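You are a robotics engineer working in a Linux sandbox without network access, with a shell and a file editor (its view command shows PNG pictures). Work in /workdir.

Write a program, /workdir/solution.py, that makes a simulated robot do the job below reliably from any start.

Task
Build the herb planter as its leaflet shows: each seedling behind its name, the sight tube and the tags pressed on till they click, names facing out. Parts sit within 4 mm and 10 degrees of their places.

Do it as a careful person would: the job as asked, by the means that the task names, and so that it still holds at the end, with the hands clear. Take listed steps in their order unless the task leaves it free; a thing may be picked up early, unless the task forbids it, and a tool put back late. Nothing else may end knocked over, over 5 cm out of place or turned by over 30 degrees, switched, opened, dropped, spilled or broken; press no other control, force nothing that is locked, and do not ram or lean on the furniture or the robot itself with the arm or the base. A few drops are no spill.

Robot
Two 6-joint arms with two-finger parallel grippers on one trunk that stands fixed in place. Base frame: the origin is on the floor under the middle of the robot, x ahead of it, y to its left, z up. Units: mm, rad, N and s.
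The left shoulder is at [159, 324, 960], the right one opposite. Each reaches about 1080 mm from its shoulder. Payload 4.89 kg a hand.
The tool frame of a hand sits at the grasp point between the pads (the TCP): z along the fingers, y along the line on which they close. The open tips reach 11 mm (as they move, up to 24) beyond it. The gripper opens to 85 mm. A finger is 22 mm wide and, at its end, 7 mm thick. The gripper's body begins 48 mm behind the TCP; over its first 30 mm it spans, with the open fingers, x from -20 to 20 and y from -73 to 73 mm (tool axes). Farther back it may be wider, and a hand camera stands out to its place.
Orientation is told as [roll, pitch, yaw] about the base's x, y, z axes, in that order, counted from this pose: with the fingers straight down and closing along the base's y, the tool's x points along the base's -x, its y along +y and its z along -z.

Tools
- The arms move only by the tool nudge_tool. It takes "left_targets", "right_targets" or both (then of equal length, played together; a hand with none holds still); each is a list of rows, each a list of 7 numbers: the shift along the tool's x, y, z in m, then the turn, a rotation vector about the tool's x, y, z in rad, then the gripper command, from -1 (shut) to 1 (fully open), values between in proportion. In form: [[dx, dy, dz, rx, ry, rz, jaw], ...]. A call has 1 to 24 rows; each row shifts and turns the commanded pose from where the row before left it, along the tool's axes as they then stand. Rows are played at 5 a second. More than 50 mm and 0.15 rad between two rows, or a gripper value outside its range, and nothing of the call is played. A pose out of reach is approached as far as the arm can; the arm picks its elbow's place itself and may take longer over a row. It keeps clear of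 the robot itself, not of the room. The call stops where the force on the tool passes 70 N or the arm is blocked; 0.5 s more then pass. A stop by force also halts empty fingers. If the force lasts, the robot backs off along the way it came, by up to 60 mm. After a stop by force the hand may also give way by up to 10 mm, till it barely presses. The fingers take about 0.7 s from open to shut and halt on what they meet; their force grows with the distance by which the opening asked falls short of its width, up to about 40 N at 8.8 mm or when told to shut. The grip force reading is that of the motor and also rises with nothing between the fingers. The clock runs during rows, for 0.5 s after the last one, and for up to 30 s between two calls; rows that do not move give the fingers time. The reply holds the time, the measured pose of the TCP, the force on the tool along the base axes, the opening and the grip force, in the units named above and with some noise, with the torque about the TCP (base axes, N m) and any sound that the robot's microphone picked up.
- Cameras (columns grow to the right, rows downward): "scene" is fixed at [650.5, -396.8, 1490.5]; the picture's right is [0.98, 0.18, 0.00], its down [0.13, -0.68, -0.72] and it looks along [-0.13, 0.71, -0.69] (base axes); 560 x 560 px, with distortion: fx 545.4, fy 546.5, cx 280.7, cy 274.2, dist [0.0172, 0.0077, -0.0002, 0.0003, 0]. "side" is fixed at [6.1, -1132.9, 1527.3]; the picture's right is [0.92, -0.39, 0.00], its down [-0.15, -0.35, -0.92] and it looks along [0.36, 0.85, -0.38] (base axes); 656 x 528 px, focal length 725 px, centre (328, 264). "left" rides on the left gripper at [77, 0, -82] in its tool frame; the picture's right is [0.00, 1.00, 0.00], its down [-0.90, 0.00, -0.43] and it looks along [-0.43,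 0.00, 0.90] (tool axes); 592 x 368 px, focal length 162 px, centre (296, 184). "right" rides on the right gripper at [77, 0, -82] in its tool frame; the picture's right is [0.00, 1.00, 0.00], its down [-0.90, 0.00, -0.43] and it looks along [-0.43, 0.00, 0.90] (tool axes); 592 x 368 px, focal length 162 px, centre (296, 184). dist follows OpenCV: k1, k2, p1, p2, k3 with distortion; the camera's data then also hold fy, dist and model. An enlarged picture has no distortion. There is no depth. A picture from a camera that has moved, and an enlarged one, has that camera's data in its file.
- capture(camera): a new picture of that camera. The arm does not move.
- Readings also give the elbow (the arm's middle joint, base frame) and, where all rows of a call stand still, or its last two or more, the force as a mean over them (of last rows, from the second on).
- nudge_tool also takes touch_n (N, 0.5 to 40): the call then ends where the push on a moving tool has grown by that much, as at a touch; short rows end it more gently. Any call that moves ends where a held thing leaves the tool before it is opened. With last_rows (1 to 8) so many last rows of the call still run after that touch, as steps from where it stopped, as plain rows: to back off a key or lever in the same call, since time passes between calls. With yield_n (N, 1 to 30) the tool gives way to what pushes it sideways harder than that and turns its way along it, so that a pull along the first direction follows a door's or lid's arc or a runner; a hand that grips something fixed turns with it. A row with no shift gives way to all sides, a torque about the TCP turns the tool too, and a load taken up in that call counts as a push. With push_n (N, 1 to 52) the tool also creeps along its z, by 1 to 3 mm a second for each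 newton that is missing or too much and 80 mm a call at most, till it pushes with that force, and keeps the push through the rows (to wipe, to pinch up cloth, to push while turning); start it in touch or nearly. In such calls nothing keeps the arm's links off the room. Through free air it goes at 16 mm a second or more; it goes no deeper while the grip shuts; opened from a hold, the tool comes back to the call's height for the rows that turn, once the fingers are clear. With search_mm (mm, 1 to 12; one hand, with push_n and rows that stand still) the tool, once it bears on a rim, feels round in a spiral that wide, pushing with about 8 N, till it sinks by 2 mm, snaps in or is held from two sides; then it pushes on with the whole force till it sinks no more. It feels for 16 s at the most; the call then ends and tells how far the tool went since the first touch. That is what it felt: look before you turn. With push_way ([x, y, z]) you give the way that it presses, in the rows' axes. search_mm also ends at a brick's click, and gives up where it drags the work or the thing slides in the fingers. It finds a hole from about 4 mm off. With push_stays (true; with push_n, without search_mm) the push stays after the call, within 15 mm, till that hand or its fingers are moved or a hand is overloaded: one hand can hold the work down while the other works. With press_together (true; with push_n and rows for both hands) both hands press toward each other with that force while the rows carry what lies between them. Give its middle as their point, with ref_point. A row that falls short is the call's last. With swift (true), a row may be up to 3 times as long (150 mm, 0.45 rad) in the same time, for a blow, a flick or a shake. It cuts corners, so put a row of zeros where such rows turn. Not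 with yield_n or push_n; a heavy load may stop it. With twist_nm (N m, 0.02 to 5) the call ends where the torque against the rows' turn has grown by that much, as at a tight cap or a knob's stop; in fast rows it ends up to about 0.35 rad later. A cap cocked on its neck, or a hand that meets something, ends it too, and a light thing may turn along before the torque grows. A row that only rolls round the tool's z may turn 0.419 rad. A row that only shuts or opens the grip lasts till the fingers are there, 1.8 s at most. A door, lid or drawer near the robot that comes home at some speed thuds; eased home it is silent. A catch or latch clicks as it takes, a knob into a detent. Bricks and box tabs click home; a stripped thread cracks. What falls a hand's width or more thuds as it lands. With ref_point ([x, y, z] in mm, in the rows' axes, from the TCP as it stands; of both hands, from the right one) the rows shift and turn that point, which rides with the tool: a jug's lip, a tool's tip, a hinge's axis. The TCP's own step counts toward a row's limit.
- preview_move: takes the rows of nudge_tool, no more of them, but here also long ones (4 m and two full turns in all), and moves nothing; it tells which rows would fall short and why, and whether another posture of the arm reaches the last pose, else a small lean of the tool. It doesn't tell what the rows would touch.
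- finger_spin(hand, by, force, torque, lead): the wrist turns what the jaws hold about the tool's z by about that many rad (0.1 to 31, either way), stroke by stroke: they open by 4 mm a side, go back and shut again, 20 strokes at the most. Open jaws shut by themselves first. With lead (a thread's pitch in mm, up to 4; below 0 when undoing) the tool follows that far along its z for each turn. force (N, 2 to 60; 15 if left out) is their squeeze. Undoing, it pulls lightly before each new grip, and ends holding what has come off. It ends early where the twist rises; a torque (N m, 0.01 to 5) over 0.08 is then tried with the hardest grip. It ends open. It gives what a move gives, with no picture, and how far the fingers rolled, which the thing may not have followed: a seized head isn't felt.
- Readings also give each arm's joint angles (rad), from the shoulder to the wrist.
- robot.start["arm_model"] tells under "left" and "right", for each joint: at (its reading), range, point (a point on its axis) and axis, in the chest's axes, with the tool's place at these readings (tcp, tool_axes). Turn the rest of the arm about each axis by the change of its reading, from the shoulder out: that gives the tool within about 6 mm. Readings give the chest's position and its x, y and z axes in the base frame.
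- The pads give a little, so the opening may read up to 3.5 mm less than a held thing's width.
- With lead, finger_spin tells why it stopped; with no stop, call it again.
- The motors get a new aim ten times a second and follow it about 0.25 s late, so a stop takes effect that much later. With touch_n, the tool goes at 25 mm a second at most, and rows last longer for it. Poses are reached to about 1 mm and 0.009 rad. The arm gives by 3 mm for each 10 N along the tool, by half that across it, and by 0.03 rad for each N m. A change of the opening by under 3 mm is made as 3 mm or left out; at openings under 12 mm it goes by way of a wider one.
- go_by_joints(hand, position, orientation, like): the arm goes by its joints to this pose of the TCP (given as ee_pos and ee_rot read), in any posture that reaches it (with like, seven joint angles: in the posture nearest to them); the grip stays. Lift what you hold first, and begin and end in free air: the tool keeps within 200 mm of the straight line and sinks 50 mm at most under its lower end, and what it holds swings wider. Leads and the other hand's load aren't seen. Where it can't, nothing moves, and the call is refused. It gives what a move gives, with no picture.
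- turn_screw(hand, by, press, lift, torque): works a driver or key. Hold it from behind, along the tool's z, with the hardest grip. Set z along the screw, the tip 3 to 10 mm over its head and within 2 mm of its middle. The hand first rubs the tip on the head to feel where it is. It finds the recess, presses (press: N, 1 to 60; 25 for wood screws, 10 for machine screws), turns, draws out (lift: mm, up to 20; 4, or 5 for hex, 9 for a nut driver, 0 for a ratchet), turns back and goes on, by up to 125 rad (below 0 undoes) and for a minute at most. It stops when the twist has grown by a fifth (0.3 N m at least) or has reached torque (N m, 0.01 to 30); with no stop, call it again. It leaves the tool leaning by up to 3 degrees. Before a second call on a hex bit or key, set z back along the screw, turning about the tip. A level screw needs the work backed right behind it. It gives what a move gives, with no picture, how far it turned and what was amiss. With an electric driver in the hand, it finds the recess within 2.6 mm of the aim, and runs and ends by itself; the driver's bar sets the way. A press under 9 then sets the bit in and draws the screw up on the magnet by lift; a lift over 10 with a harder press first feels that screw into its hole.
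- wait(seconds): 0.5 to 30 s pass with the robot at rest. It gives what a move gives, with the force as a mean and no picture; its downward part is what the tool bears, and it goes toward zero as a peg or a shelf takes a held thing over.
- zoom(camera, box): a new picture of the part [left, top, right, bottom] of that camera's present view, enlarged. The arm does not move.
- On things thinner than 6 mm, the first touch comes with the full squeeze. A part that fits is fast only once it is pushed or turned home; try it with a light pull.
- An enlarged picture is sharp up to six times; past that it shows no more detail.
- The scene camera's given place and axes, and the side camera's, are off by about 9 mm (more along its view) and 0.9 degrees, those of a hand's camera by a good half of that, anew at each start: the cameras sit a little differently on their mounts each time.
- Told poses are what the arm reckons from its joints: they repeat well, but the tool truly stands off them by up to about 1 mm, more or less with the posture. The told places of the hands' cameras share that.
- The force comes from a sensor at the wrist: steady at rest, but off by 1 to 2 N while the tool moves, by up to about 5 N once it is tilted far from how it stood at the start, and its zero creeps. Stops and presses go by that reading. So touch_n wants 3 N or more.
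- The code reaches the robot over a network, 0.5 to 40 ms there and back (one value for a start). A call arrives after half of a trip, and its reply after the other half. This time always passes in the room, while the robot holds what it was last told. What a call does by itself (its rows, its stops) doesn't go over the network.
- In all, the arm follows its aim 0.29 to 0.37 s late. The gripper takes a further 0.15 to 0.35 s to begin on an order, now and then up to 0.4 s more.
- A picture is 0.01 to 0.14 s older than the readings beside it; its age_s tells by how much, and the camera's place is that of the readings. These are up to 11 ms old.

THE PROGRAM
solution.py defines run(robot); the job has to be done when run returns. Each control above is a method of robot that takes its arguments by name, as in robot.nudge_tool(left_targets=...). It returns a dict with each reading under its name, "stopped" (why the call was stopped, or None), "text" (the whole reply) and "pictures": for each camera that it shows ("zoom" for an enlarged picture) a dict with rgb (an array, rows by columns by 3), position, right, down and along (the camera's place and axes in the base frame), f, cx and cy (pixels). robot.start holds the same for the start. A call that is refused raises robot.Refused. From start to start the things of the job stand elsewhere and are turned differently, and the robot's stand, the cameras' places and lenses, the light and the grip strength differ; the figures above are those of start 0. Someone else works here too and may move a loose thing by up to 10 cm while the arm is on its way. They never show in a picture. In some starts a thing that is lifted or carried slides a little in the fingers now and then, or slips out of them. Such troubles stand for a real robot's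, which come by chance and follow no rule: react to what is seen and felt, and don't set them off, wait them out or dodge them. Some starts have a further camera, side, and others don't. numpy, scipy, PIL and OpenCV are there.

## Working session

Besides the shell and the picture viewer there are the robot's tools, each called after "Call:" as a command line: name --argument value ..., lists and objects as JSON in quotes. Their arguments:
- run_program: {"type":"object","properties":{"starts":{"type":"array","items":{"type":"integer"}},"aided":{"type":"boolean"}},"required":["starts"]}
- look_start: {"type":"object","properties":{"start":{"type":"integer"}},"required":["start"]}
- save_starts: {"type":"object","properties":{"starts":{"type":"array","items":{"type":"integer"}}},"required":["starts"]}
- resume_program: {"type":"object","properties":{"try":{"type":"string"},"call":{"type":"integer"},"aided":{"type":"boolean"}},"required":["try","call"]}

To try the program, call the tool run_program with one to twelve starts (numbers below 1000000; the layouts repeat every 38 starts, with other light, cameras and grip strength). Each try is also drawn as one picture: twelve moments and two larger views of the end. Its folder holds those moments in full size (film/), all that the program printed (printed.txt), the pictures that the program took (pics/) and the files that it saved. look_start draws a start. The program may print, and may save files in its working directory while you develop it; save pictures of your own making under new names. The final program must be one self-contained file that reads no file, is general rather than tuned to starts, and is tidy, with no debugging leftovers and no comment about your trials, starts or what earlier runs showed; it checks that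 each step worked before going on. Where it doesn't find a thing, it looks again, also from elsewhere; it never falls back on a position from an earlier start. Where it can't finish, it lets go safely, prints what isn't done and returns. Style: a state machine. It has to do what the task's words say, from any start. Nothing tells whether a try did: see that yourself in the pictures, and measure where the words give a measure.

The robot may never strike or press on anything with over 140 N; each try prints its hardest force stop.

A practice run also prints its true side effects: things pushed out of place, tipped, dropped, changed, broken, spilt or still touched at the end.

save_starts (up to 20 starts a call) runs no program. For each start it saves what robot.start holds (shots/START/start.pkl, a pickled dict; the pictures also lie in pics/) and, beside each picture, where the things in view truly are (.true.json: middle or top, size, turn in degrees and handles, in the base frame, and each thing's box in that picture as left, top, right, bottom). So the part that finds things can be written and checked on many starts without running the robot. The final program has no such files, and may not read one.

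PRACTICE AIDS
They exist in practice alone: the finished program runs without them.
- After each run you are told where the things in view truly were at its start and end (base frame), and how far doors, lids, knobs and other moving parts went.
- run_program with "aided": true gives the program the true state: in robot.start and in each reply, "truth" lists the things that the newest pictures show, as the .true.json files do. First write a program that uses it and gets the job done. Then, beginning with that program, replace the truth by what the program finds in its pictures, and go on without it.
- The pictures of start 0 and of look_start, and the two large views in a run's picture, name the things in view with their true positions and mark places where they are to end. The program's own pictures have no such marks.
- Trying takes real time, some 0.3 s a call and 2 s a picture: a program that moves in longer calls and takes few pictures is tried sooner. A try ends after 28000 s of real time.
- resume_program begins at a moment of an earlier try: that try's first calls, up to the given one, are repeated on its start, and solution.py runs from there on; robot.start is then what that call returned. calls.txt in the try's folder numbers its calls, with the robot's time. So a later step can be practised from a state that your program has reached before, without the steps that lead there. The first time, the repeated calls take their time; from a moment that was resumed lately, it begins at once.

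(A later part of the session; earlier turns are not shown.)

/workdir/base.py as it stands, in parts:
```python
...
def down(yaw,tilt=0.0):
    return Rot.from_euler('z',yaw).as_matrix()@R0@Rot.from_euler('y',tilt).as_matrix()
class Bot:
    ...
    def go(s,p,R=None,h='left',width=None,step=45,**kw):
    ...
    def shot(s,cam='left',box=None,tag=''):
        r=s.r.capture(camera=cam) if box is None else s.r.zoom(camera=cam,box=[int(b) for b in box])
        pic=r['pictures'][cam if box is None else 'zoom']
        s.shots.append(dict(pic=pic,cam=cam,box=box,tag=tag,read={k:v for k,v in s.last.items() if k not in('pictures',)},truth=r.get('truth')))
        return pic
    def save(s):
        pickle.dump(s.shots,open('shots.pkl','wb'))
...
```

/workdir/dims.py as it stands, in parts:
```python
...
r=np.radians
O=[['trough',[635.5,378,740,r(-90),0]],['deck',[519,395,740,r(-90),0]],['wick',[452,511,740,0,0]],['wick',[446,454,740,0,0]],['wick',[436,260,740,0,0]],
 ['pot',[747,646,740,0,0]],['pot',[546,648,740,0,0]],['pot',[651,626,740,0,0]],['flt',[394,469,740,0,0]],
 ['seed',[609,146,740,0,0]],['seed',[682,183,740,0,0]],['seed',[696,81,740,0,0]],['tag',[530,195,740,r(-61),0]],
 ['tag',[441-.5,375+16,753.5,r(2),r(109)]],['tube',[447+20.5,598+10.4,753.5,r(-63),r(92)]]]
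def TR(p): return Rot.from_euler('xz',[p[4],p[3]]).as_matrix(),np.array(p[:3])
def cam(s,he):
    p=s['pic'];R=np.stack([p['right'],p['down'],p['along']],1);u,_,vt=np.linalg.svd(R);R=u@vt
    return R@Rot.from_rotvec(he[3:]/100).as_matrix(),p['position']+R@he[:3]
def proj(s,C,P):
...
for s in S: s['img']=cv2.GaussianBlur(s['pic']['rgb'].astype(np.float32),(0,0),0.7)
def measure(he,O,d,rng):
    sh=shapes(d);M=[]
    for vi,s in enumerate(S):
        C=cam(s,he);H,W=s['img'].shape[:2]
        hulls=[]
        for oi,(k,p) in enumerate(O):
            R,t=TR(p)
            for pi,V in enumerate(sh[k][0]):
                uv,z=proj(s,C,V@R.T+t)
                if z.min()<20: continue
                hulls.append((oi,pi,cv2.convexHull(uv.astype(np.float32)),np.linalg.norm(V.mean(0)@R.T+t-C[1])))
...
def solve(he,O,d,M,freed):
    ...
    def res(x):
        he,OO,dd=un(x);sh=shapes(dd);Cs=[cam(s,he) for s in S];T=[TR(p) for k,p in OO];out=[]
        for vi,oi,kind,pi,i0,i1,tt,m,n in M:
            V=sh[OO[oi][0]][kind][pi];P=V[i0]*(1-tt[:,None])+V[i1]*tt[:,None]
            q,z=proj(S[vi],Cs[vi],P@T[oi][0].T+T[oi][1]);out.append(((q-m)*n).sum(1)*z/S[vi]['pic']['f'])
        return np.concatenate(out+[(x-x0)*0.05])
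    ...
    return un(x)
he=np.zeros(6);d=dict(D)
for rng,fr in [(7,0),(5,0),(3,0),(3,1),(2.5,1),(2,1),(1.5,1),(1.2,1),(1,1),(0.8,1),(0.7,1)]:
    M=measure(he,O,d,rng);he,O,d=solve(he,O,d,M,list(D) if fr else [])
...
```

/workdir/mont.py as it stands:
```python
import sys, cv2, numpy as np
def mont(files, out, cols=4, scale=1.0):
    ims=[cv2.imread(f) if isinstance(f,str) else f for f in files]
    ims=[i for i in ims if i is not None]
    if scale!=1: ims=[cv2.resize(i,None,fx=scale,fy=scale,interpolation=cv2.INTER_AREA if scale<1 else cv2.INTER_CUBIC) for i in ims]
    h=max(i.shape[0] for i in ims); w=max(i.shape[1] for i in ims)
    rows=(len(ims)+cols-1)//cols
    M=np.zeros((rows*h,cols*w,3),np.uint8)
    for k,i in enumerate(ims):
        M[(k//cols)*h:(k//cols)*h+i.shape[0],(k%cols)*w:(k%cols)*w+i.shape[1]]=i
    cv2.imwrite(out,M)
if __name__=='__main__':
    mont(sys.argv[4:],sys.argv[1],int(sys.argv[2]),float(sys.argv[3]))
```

View /workdir/v/a.png

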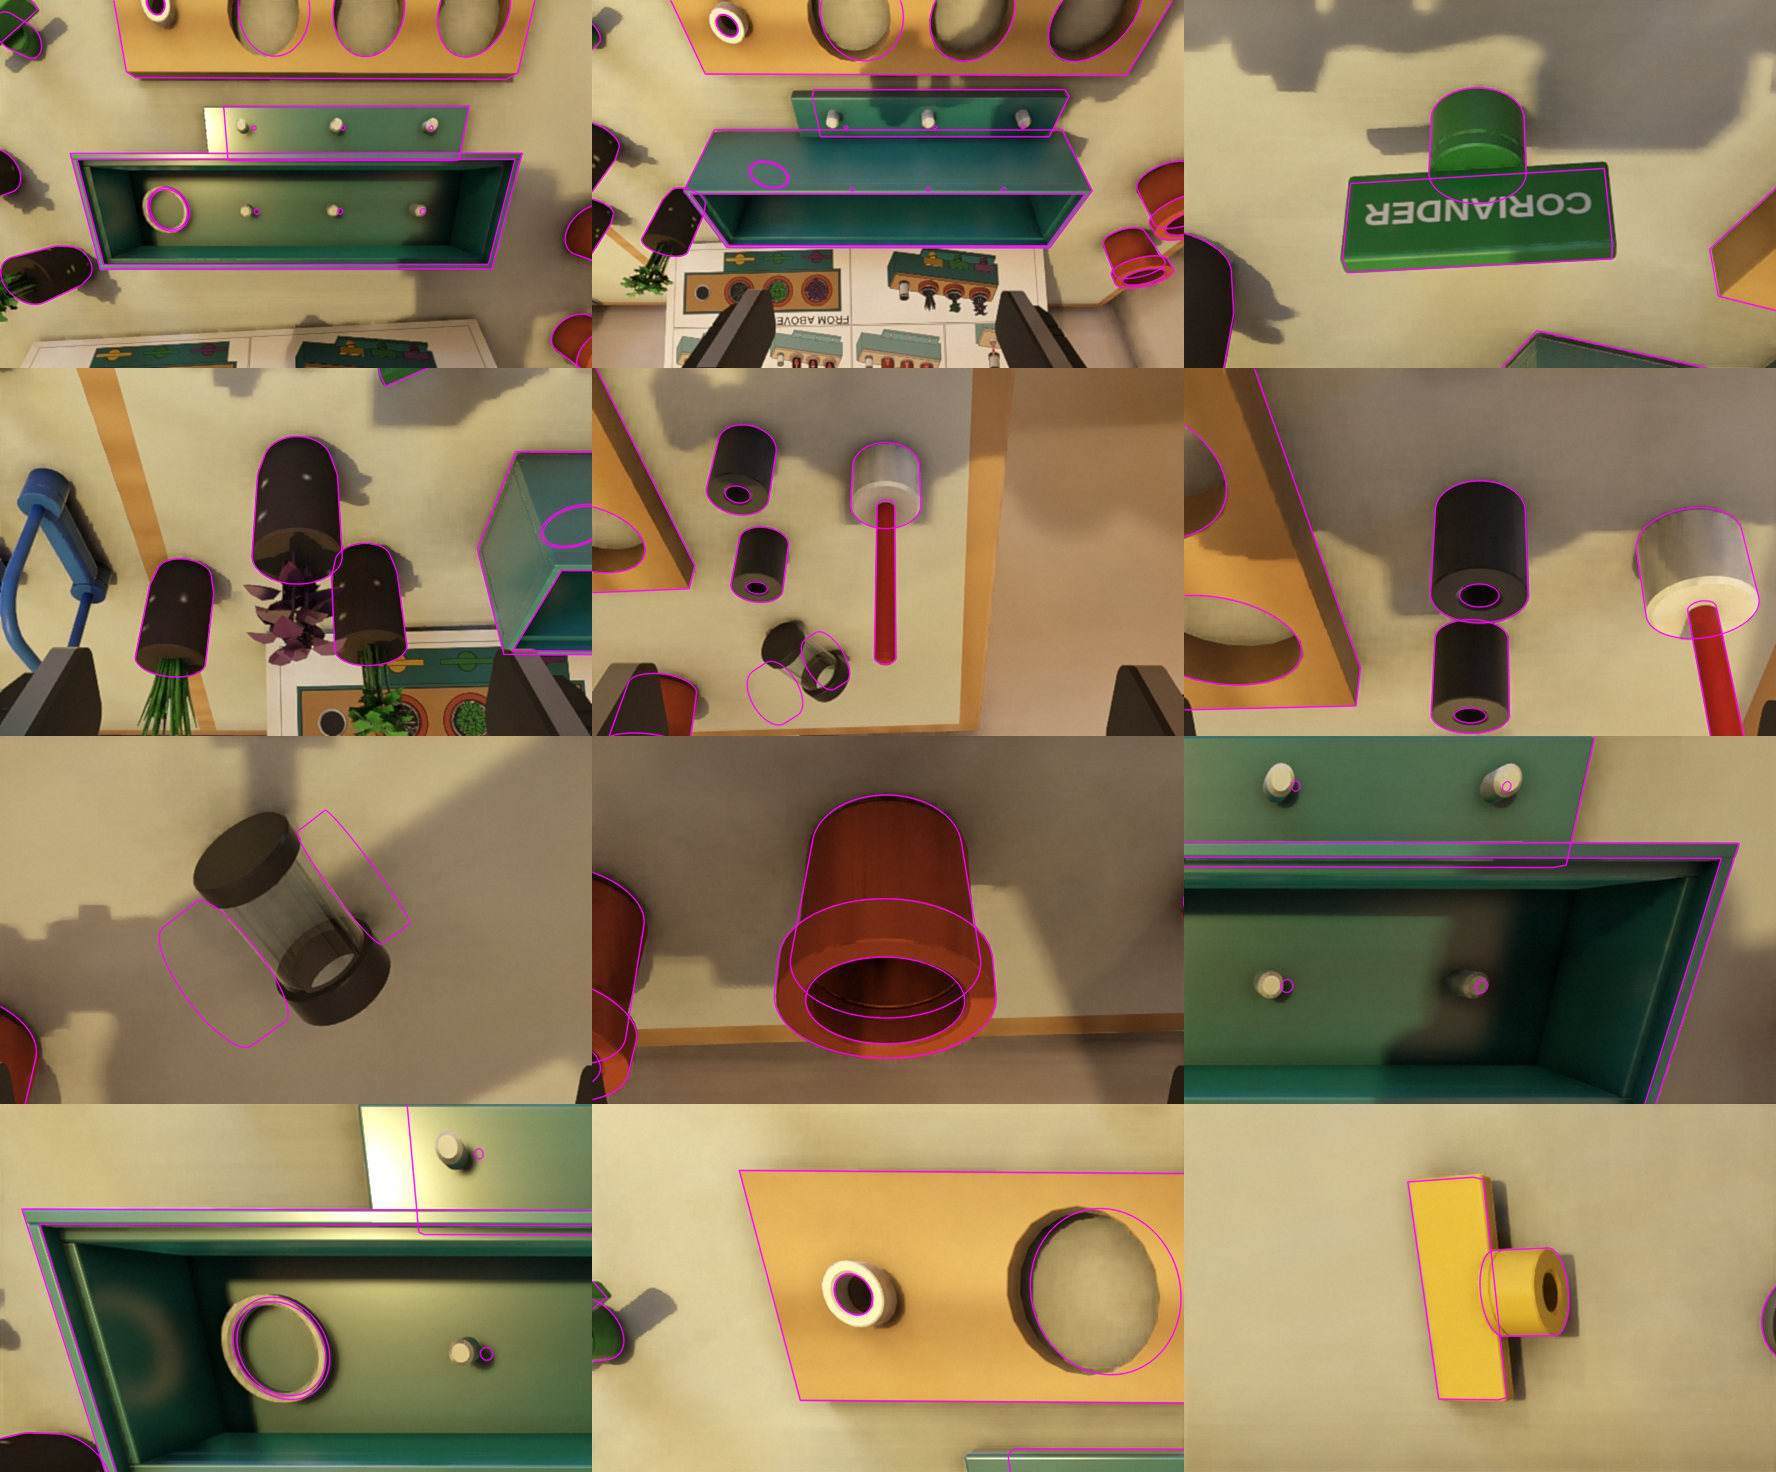

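```bash
cd /workdir; python3 - <<'E'
s=open('dims.py').read()
s=s.replace("he=np.zeros(6);d=dict(D)","""he=np.array([-0.04,0.13,-5.63,-0.3,0.42,-0.46]);d=dict(D)
d.update(sx0=-122,sx1=63,sz=7,p1=-93,p2=-29,p3=35,pr=3.2,pz=27,qy=-53,qz=20,qr=3,rx=102,ro=19,ri=15.5,rz=14,h1=-93,h2=-29,h3=35,hr=22.3,bx=102,bo=8.3,bi=5,bz=22.5,ph=50,sr=17.7,sh=55,sb=15.4,sc=11,g0=14.5,gh=15,gL=24.5,wh=25,dH=13.5)
O[-1][1]=[447-10.4,598+20.5,753.5,r(27),r(92)]""")
s=s.replace("[(7,0),(5,0),(3,0),(3,1),(2.5,1),(2,1),(1.5,1),","[(3,0),(2,0),(1.5,1),(1.2,1),")
open('dims.py','w').write(s)
E
python3 dims.py
```

```text
med 0.39838286058611583 10958
med 0.35103526609915425 10690
med 0.1827818808130344 10465
med 0.19010990669015626 10564
med 0.19867161393091087 10578
med 0.19253187137660321 10582
med 0.18265750074167947 10524
med 0.18158918495602616 10535
[-0.1   0.07 -5.62 -0.32  0.44 -0.47]
{'tL': 134.45, 'tW': 34.6, 'tH': 63.46, 'tw': 3.14, 'sx0': -122.13, 'sx1': 61.37, 'sy': 67.73, 'sz': 8.13, 'p1': -93.77, 'p2': -27.99, 'p3': 37.85, 'pr': 2.93, 'pz': 25.43, 'qy': -55.32, 'qz': 19.33, 'qr': 3.82, 'rx': 100.93, 'ro': 16.87, 'ri': 16.72, 'rz': 16.24, 'dL': 130.78, 'dW': 30.79, 'dH': 13.19, 'h1': -94.07, 'h2': -28.07, 'h3': 34.92, 'hr': 22.35, 'bx': 102.03, 'bo': 8.53, 'bi': 5.27, 'bz': 22.35, 'wr': 10.81, 'wh': 24.7, 'wi': 4.38, 'po': 25.9, 'ph': 49.61, 'pl': 39.15, 'pb': 20.57, 'pb2': 22.89, 'pi': 18.63, 'fr': 12.99, 'fh': 20.3, 'rr': 3.29, 'rh': 84.35, 'sr': 17.74, 'sh': 54.8, 'sb': 15.47, 'sc': 11.14, 'gr': 9.43, 'gh': 14.01, 'gL': 24.41, 'gT': 2.28, 'gH': 33.79, 'g0': 14.58, 'ub': 13.31, 'uh': 9.3, 'uc': 12.1, 'u0': 40.28, 'uH': 45.65}
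trough [635.5 377.7 740. ] [-89.7   0. ]
deck [519.1 394.8 740. ] [-89.9   0. ]
wick [452.3 511.1 740. ] [0. 0.]
wick [446.1 454.2 740. ] [0. 0.]
wick [436.2 259.3 740. ] [0. 0.]
pot [747.  647.1 740. ] [0. 0.]
pot [546.  648.2 740. ] [0. 0.]
pot [651.6 626.  740. ] [0. 0.]
flt [394.6 468.4 740. ] [0. 0.]
seed [609.1 145.9 740. ] [0. 0.]
seed [682.  182.7 740. ] [0. 0.]
seed [696.4  81.4 740. ] [0. 0.]
tag [530.2 194.7 740. ] [-61.1   0. ]
tag [440.1 391.6 752.7] [  1.7 106.6]
tube [436.7 619.  752.4] [27.2 90.9]
```

View /workdir/v/a.png

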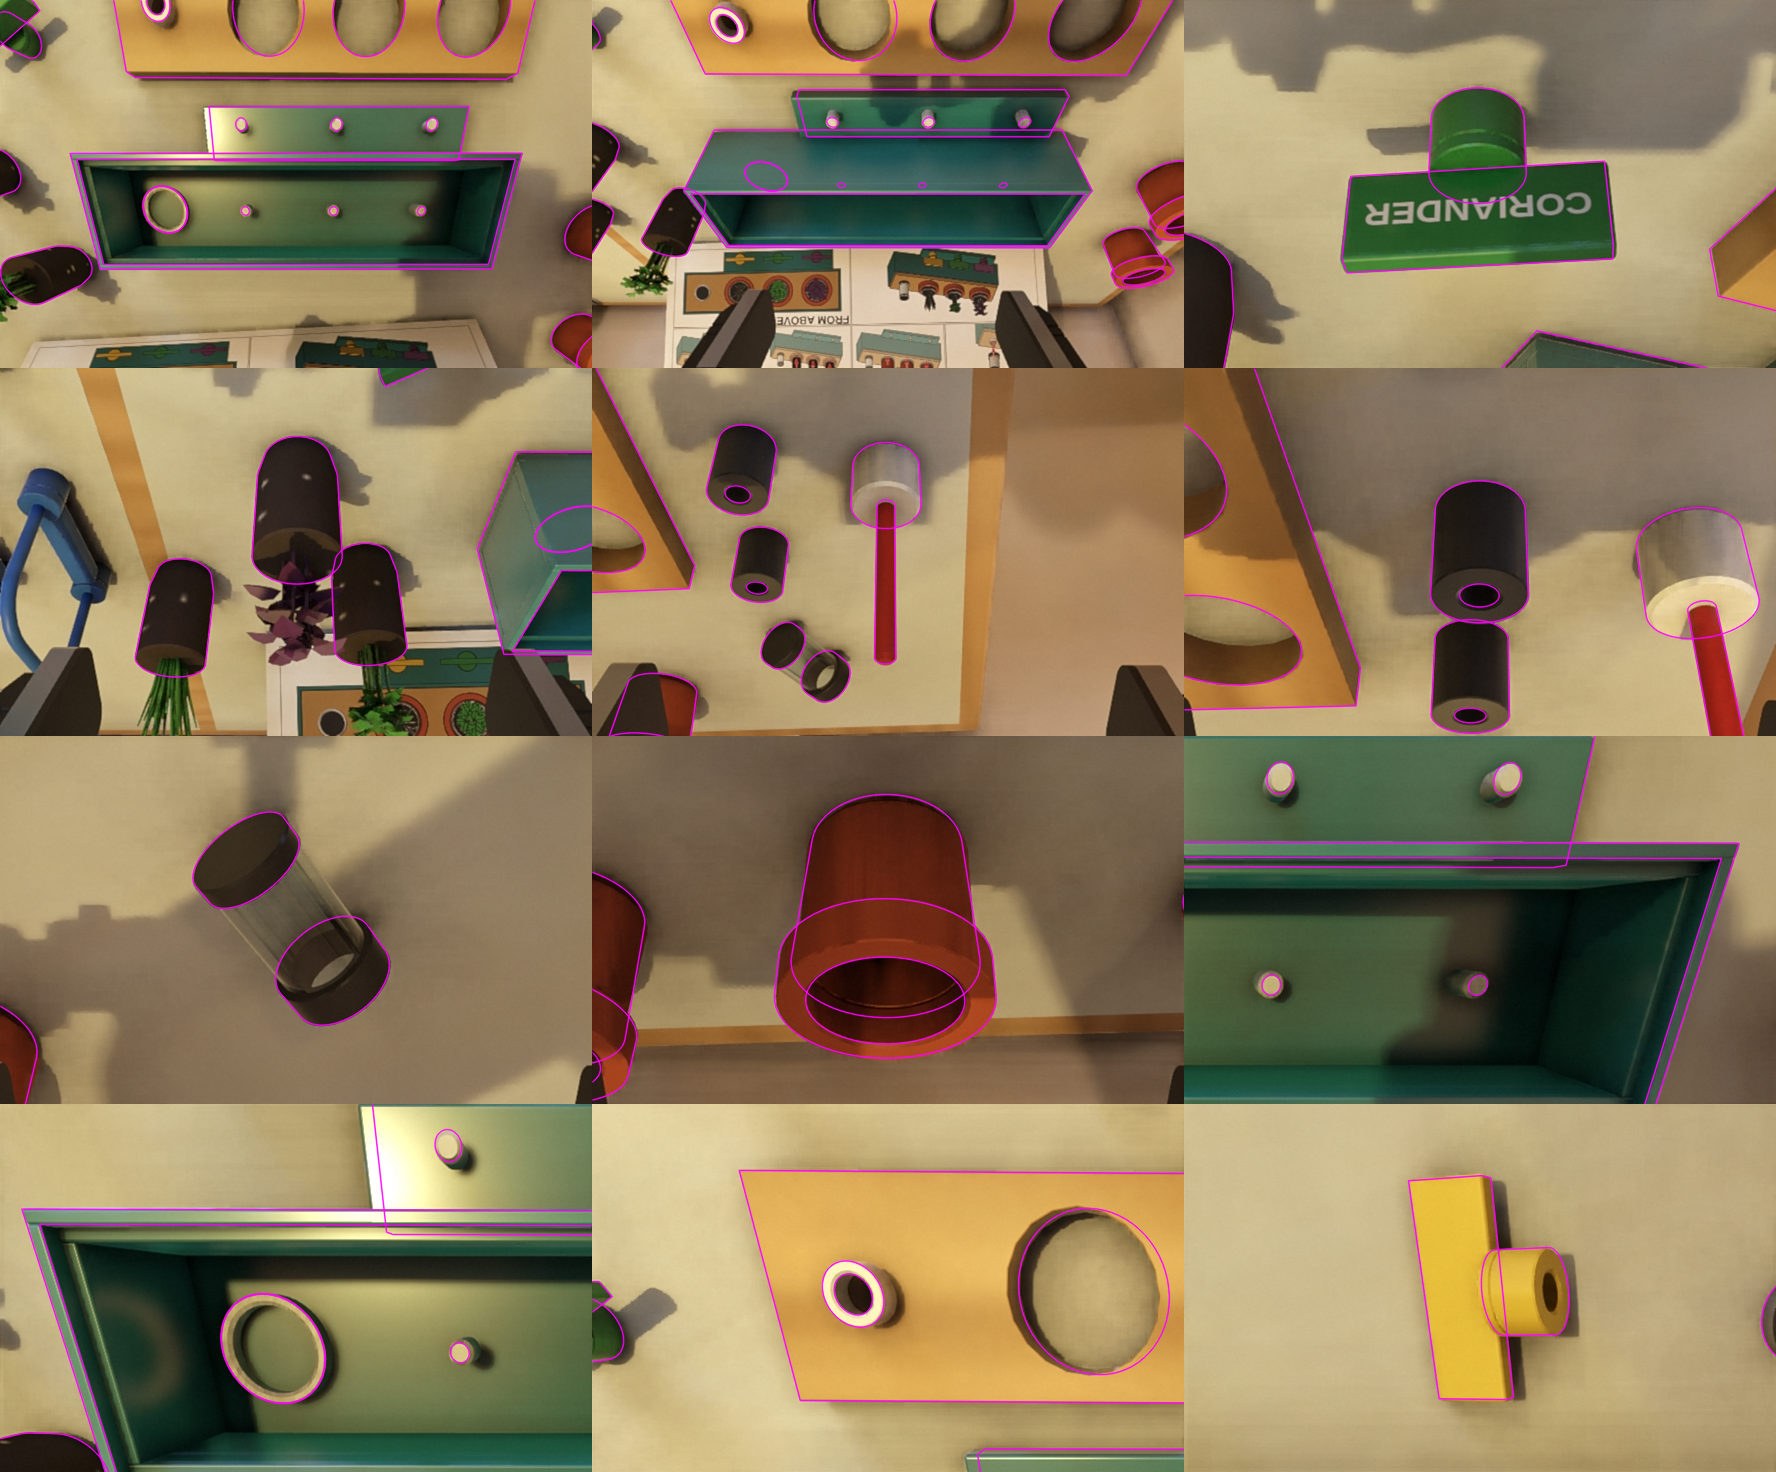

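```bash
cd /workdir; python3 - <<'E'
s=open('dims.py').read()
s=s.replace("O[-1][1]=","d.update(sx1=66,sz=8,p1=-94,p2=-28,p3=38,h1=-94,h2=-28,h3=38,qy=-55,ro=17,ri=14,rz=16,pz=26,qz=20,uh=9.5,uc=12.1,u0=40.5,tz=0)\nD['tz']=0\nO[-1][1]=")
s=s.replace("Cs=[cam(s,he) for s in S];T=[TR(p) for k,p in OO]","Cs=[cam(s,he) for s in S];T=[TR(p) for k,p in OO];T=[(R,t+[0,0,dd['tz']]) for R,t in T]")
s=s.replace("def measure(he,O,d,rng):\n","def measure(he,O,d,rng):\n    O=[[k,np.array(p)+[0,0,d['tz'],0,0]] for k,p in O]\n")
open('dims.py','w').write(s)
E
python3 dims.py | tail -18
```

```text
med 0.18270381055120724 10959
[-0.12  0.32 -5.97 -0.3   0.44 -0.45]
{'tL': 134.53, 'tW': 34.63, 'tH': 63.29, 'tw': 3.16, 'sx0': -122.19, 'sx1': 65.5, 'sy': 67.78, 'sz': 7.92, 'p1': -93.9, 'p2': -27.92, 'p3': 38.14, 'pr': 2.95, 'pz': 25.03, 'qy': -55.31, 'qz': 19.06, 'qr': 3.88, 'rx': 101.77, 'ro': 16.94, 'ri': 13.61, 'rz': 14.01, 'dL': 130.86, 'dW': 30.81, 'dH': 12.99, 'h1': -94.13, 'h2': -28.1, 'h3': 38.07, 'hr': 22.4, 'bx': 102.09, 'bo': 8.53, 'bi': 5.28, 'bz': 22.14, 'wr': 10.83, 'wh': 24.57, 'wi': 4.36, 'po': 25.91, 'ph': 49.42, 'pl': 38.94, 'pb': 20.79, 'pb2': 22.63, 'pi': 18.65, 'fr': 13.01, 'fh': 20.13, 'rr': 3.29, 'rh': 84.23, 'sr': 17.74, 'sh': 54.62, 'sb': 15.57, 'sc': 11.32, 'gr': 9.47, 'gh': 13.74, 'gL': 24.41, 'gT': 2.29, 'gH': 33.66, 'g0': 14.48, 'ub': 13.33, 'uh': 9.2, 'uc': 12.1, 'u0': 40.29, 'uH': 45.64, 'tz': 0.48}
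trough [635.6 377.7 740. ] [-89.7   0. ]
deck [519.1 394.7 740. ] [-89.9   0. ]
wick [452.4 511.1 740. ] [0. 0.]
wick [446.1 454.2 740. ] [0. 0.]
wick [436.2 259.3 740. ] [0. 0.]
pot [747.1 647.2 740. ] [0. 0.]
pot [546.1 648.2 740. ] [0. 0.]
pot [651.7 626.  740. ] [0. 0.]
flt [394.6 468.4 740. ] [0. 0.]
seed [609.1 145.9 740. ] [0. 0.]
seed [681.9 182.6 740. ] [0. 0.]
seed [696.3  81.3 740. ] [0. 0.]
tag [530.2 194.7 740. ] [-61.2   0. ]
tag [440.2 391.5 752.7] [  1.7 106.6]
tube [436.7 619.1 752.2] [27.1 90.8]
```

```bash
cd /workdir; cat > rect.py <<'E'
import pickle,cv2,numpy as np,json,glob
from mont import mont
def project(pic,P):
    d=P-pic['position'];z=d@pic['along'];x=d@pic['right']/z;y=d@pic['down']/z
    if 'dist' in pic:
        k1,k2,p1,p2,k3=pic['dist'];r2=x*x+y*y;k=1+r2*(k1+r2*(k2+r2*k3))
        x,y=x*k+2*p1*x*y+p2*(r2+2*x*x),y*k+p1*(r2+2*y*y)+2*p2*x*y
    return pic['cx']+pic['f']*x-.5,pic['cy']+pic.get('fy',pic['f'])*y-.5
def rectify(pic,x0=250,x1=1050,y0=-150,y1=800,res=3,z=740):
    X,Y=np.meshgrid(np.arange(x1,x0,-res),np.arange(y1,y0,-res),indexing='ij')
    u,v=project(pic,np.stack([X,Y,0*X+z],-1).astype(float))
    return cv2.remap(pic['rgb'],u.astype(np.float32),v.astype(np.float32),cv2.INTER_LINEAR)
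if __name__=='__main__':
    ims=[]
    for s in range(30):
        st=pickle.load(open(f'shots/{s}/start.pkl','rb'))
        im=np.ascontiguousarray(rectify(st['pictures']['scene'])[...,::-1]);cv2.putText(im,str(s),(3,15),0,.5,(255,255,255));ims.append(im)
    for s in range(38):
        st=pickle.load(open(f'shots/{s}/start.pkl','rb'));p=st['pictures']['left']
        if s<8: print(s,p['f'],p['cx'],p['cy'],p.get('dist'),p['rgb'].shape,st['left_ee_pos'],st['right_ee_pos'])
    A=np.array([pickle.load(open(f'shots/{s}/start.pkl','rb'))['left_ee_pos']+pickle.load(open(f'shots/{s}/start.pkl','rb'))['right_ee_pos'] for s in range(38)]);print(A.min(0),A.max(0))
    print(set((pickle.load(open(f'shots/{s}/start.pkl','rb'))['pictures']['left']['f'],'dist' in pickle.load(open(f'shots/{s}/start.pkl','rb'))['pictures']['left']) for s in range(38)))
    mont(ims,'v/a.png',6)
E
python3 rect.py
```

```text
0 161.6 296.0 184.0 None (368, 592, 3) [358.6, 536.1, 1024.5] [384.8, 52.3, 1092.3]
1 161.6 296.0 184.0 None (368, 592, 3) [324.9, 456.8, 1043.1] [557.8, 50.8, 1025.6]
2 161.6 296.0 184.0 None (368, 592, 3) [391.9, 552.3, 1095.0] [473.3, 22.3, 1101.7]
3 161.6 296.0 184.0 None (368, 592, 3) [422.4, 531.6, 1032.2] [558.1, 41.4, 1054.4]
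4 161.6 296.0 184.0 None (368, 592, 3) [461.4, 557.2, 1015.5] [560.3, 9.2, 1047.5]
5 161.6 296.0 184.0 None (368, 592, 3) [409.4, 501.0, 1096.5] [466.4, 85.1, 1039.9]
6 161.6 296.0 184.0 None (368, 592, 3) [390.6, 566.5, 1032.6] [385.2, 49.3, 1092.1]
7 161.6 296.0 184.0 None (368, 592, 3) [320.1, 459.9, 1083.1] [470.9, 50.4, 1070.4]
[277.1 434.1 992.  382.    3.8 996.8] [ 554.6  668.7 1096.5  560.4   91.  1102.6]
{(161.6, False)}
```

View /workdir/v/a.png

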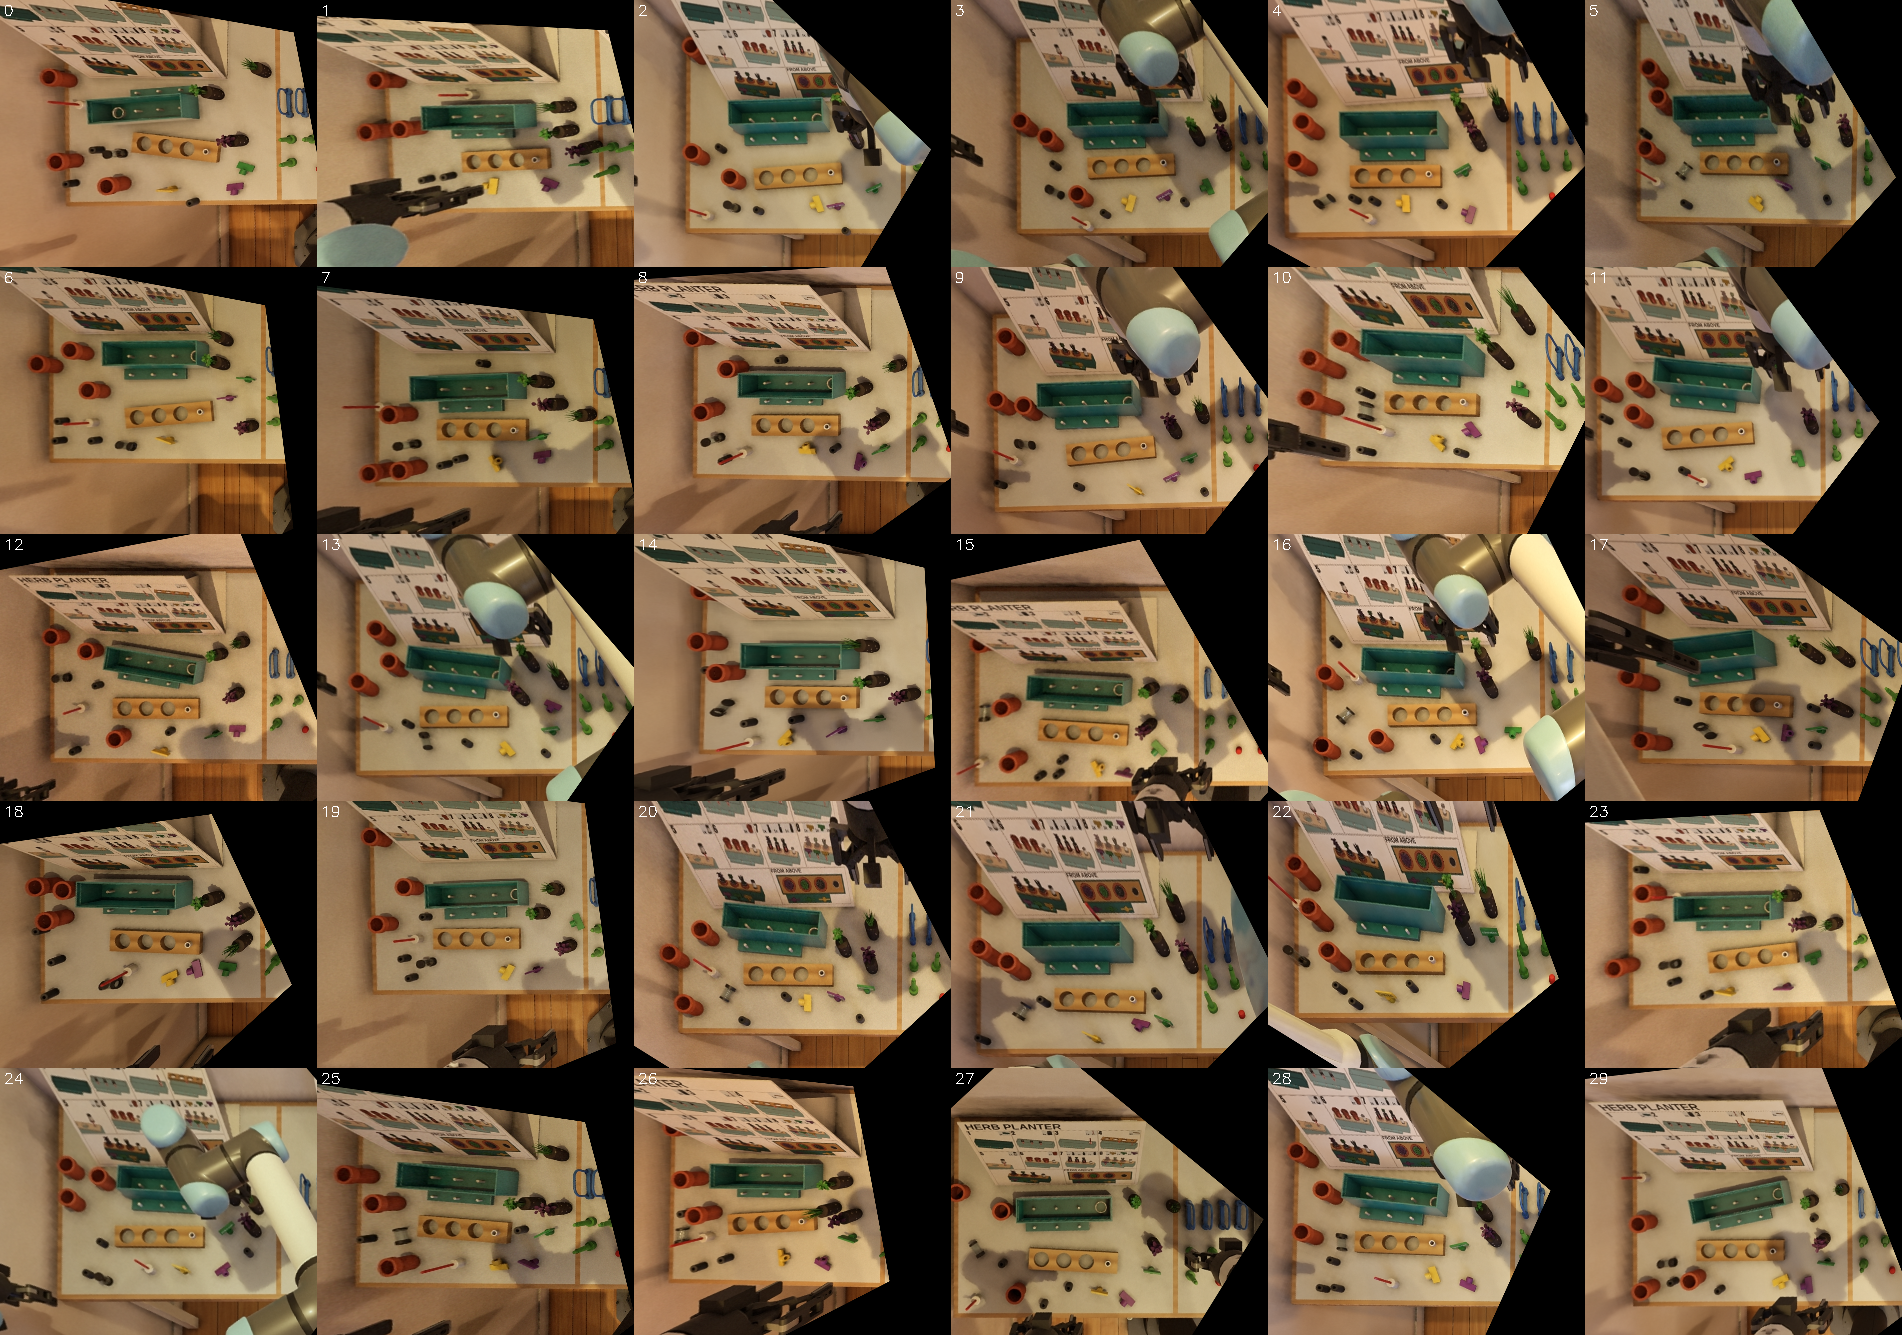

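```bash
cd /workdir; cat base.py > solution.py; cat >> solution.py <<'E'
def run(robot):
    b=Bot(robot)
    def settle(): b.last=robot.wait(seconds=0.5)
    b.go([350,-450,1150],h='right')
    b.go([480,300,1150],down(0));settle()
    b.shot(tag='over')
    T=b.shots[-1]['truth']
    C=np.array([t['centre'] for t in T])
    xf=C[:,0].min()-35;yl=C[:,1].max()+45
    for dx,dy in((110,-480),(110,-190),(290,-190),(290,-480)):
        b.go([xf+dx+77,yl+dy,990]);settle();b.shot(box=[127,0,465,210],tag='survey')
    tr=np.array([t['centre'] for t in T if 'trough' in t['name']][0]);dk=np.array([t['centre'] for t in T if 'deck' in t['name']][0])
    m=(tr+dk)/2;m[2]=750
    for yaw in(-1.5,0,1.5):
        b.go([m[0],m[1],930],down(yaw));settle();b.shot(box=[127,0,465,210],tag='cal')
    b.go([m[0]-20,m[1],930],down(0,-0.5));settle();b.shot(box=[127,0,465,210],tag='cal')
    b.go([m[0]+90,m[1],960],down(0,0.45));settle();b.shot(box=[127,30,465,240],tag='cal')
    b.save()
E
```

```text
(no output)
```

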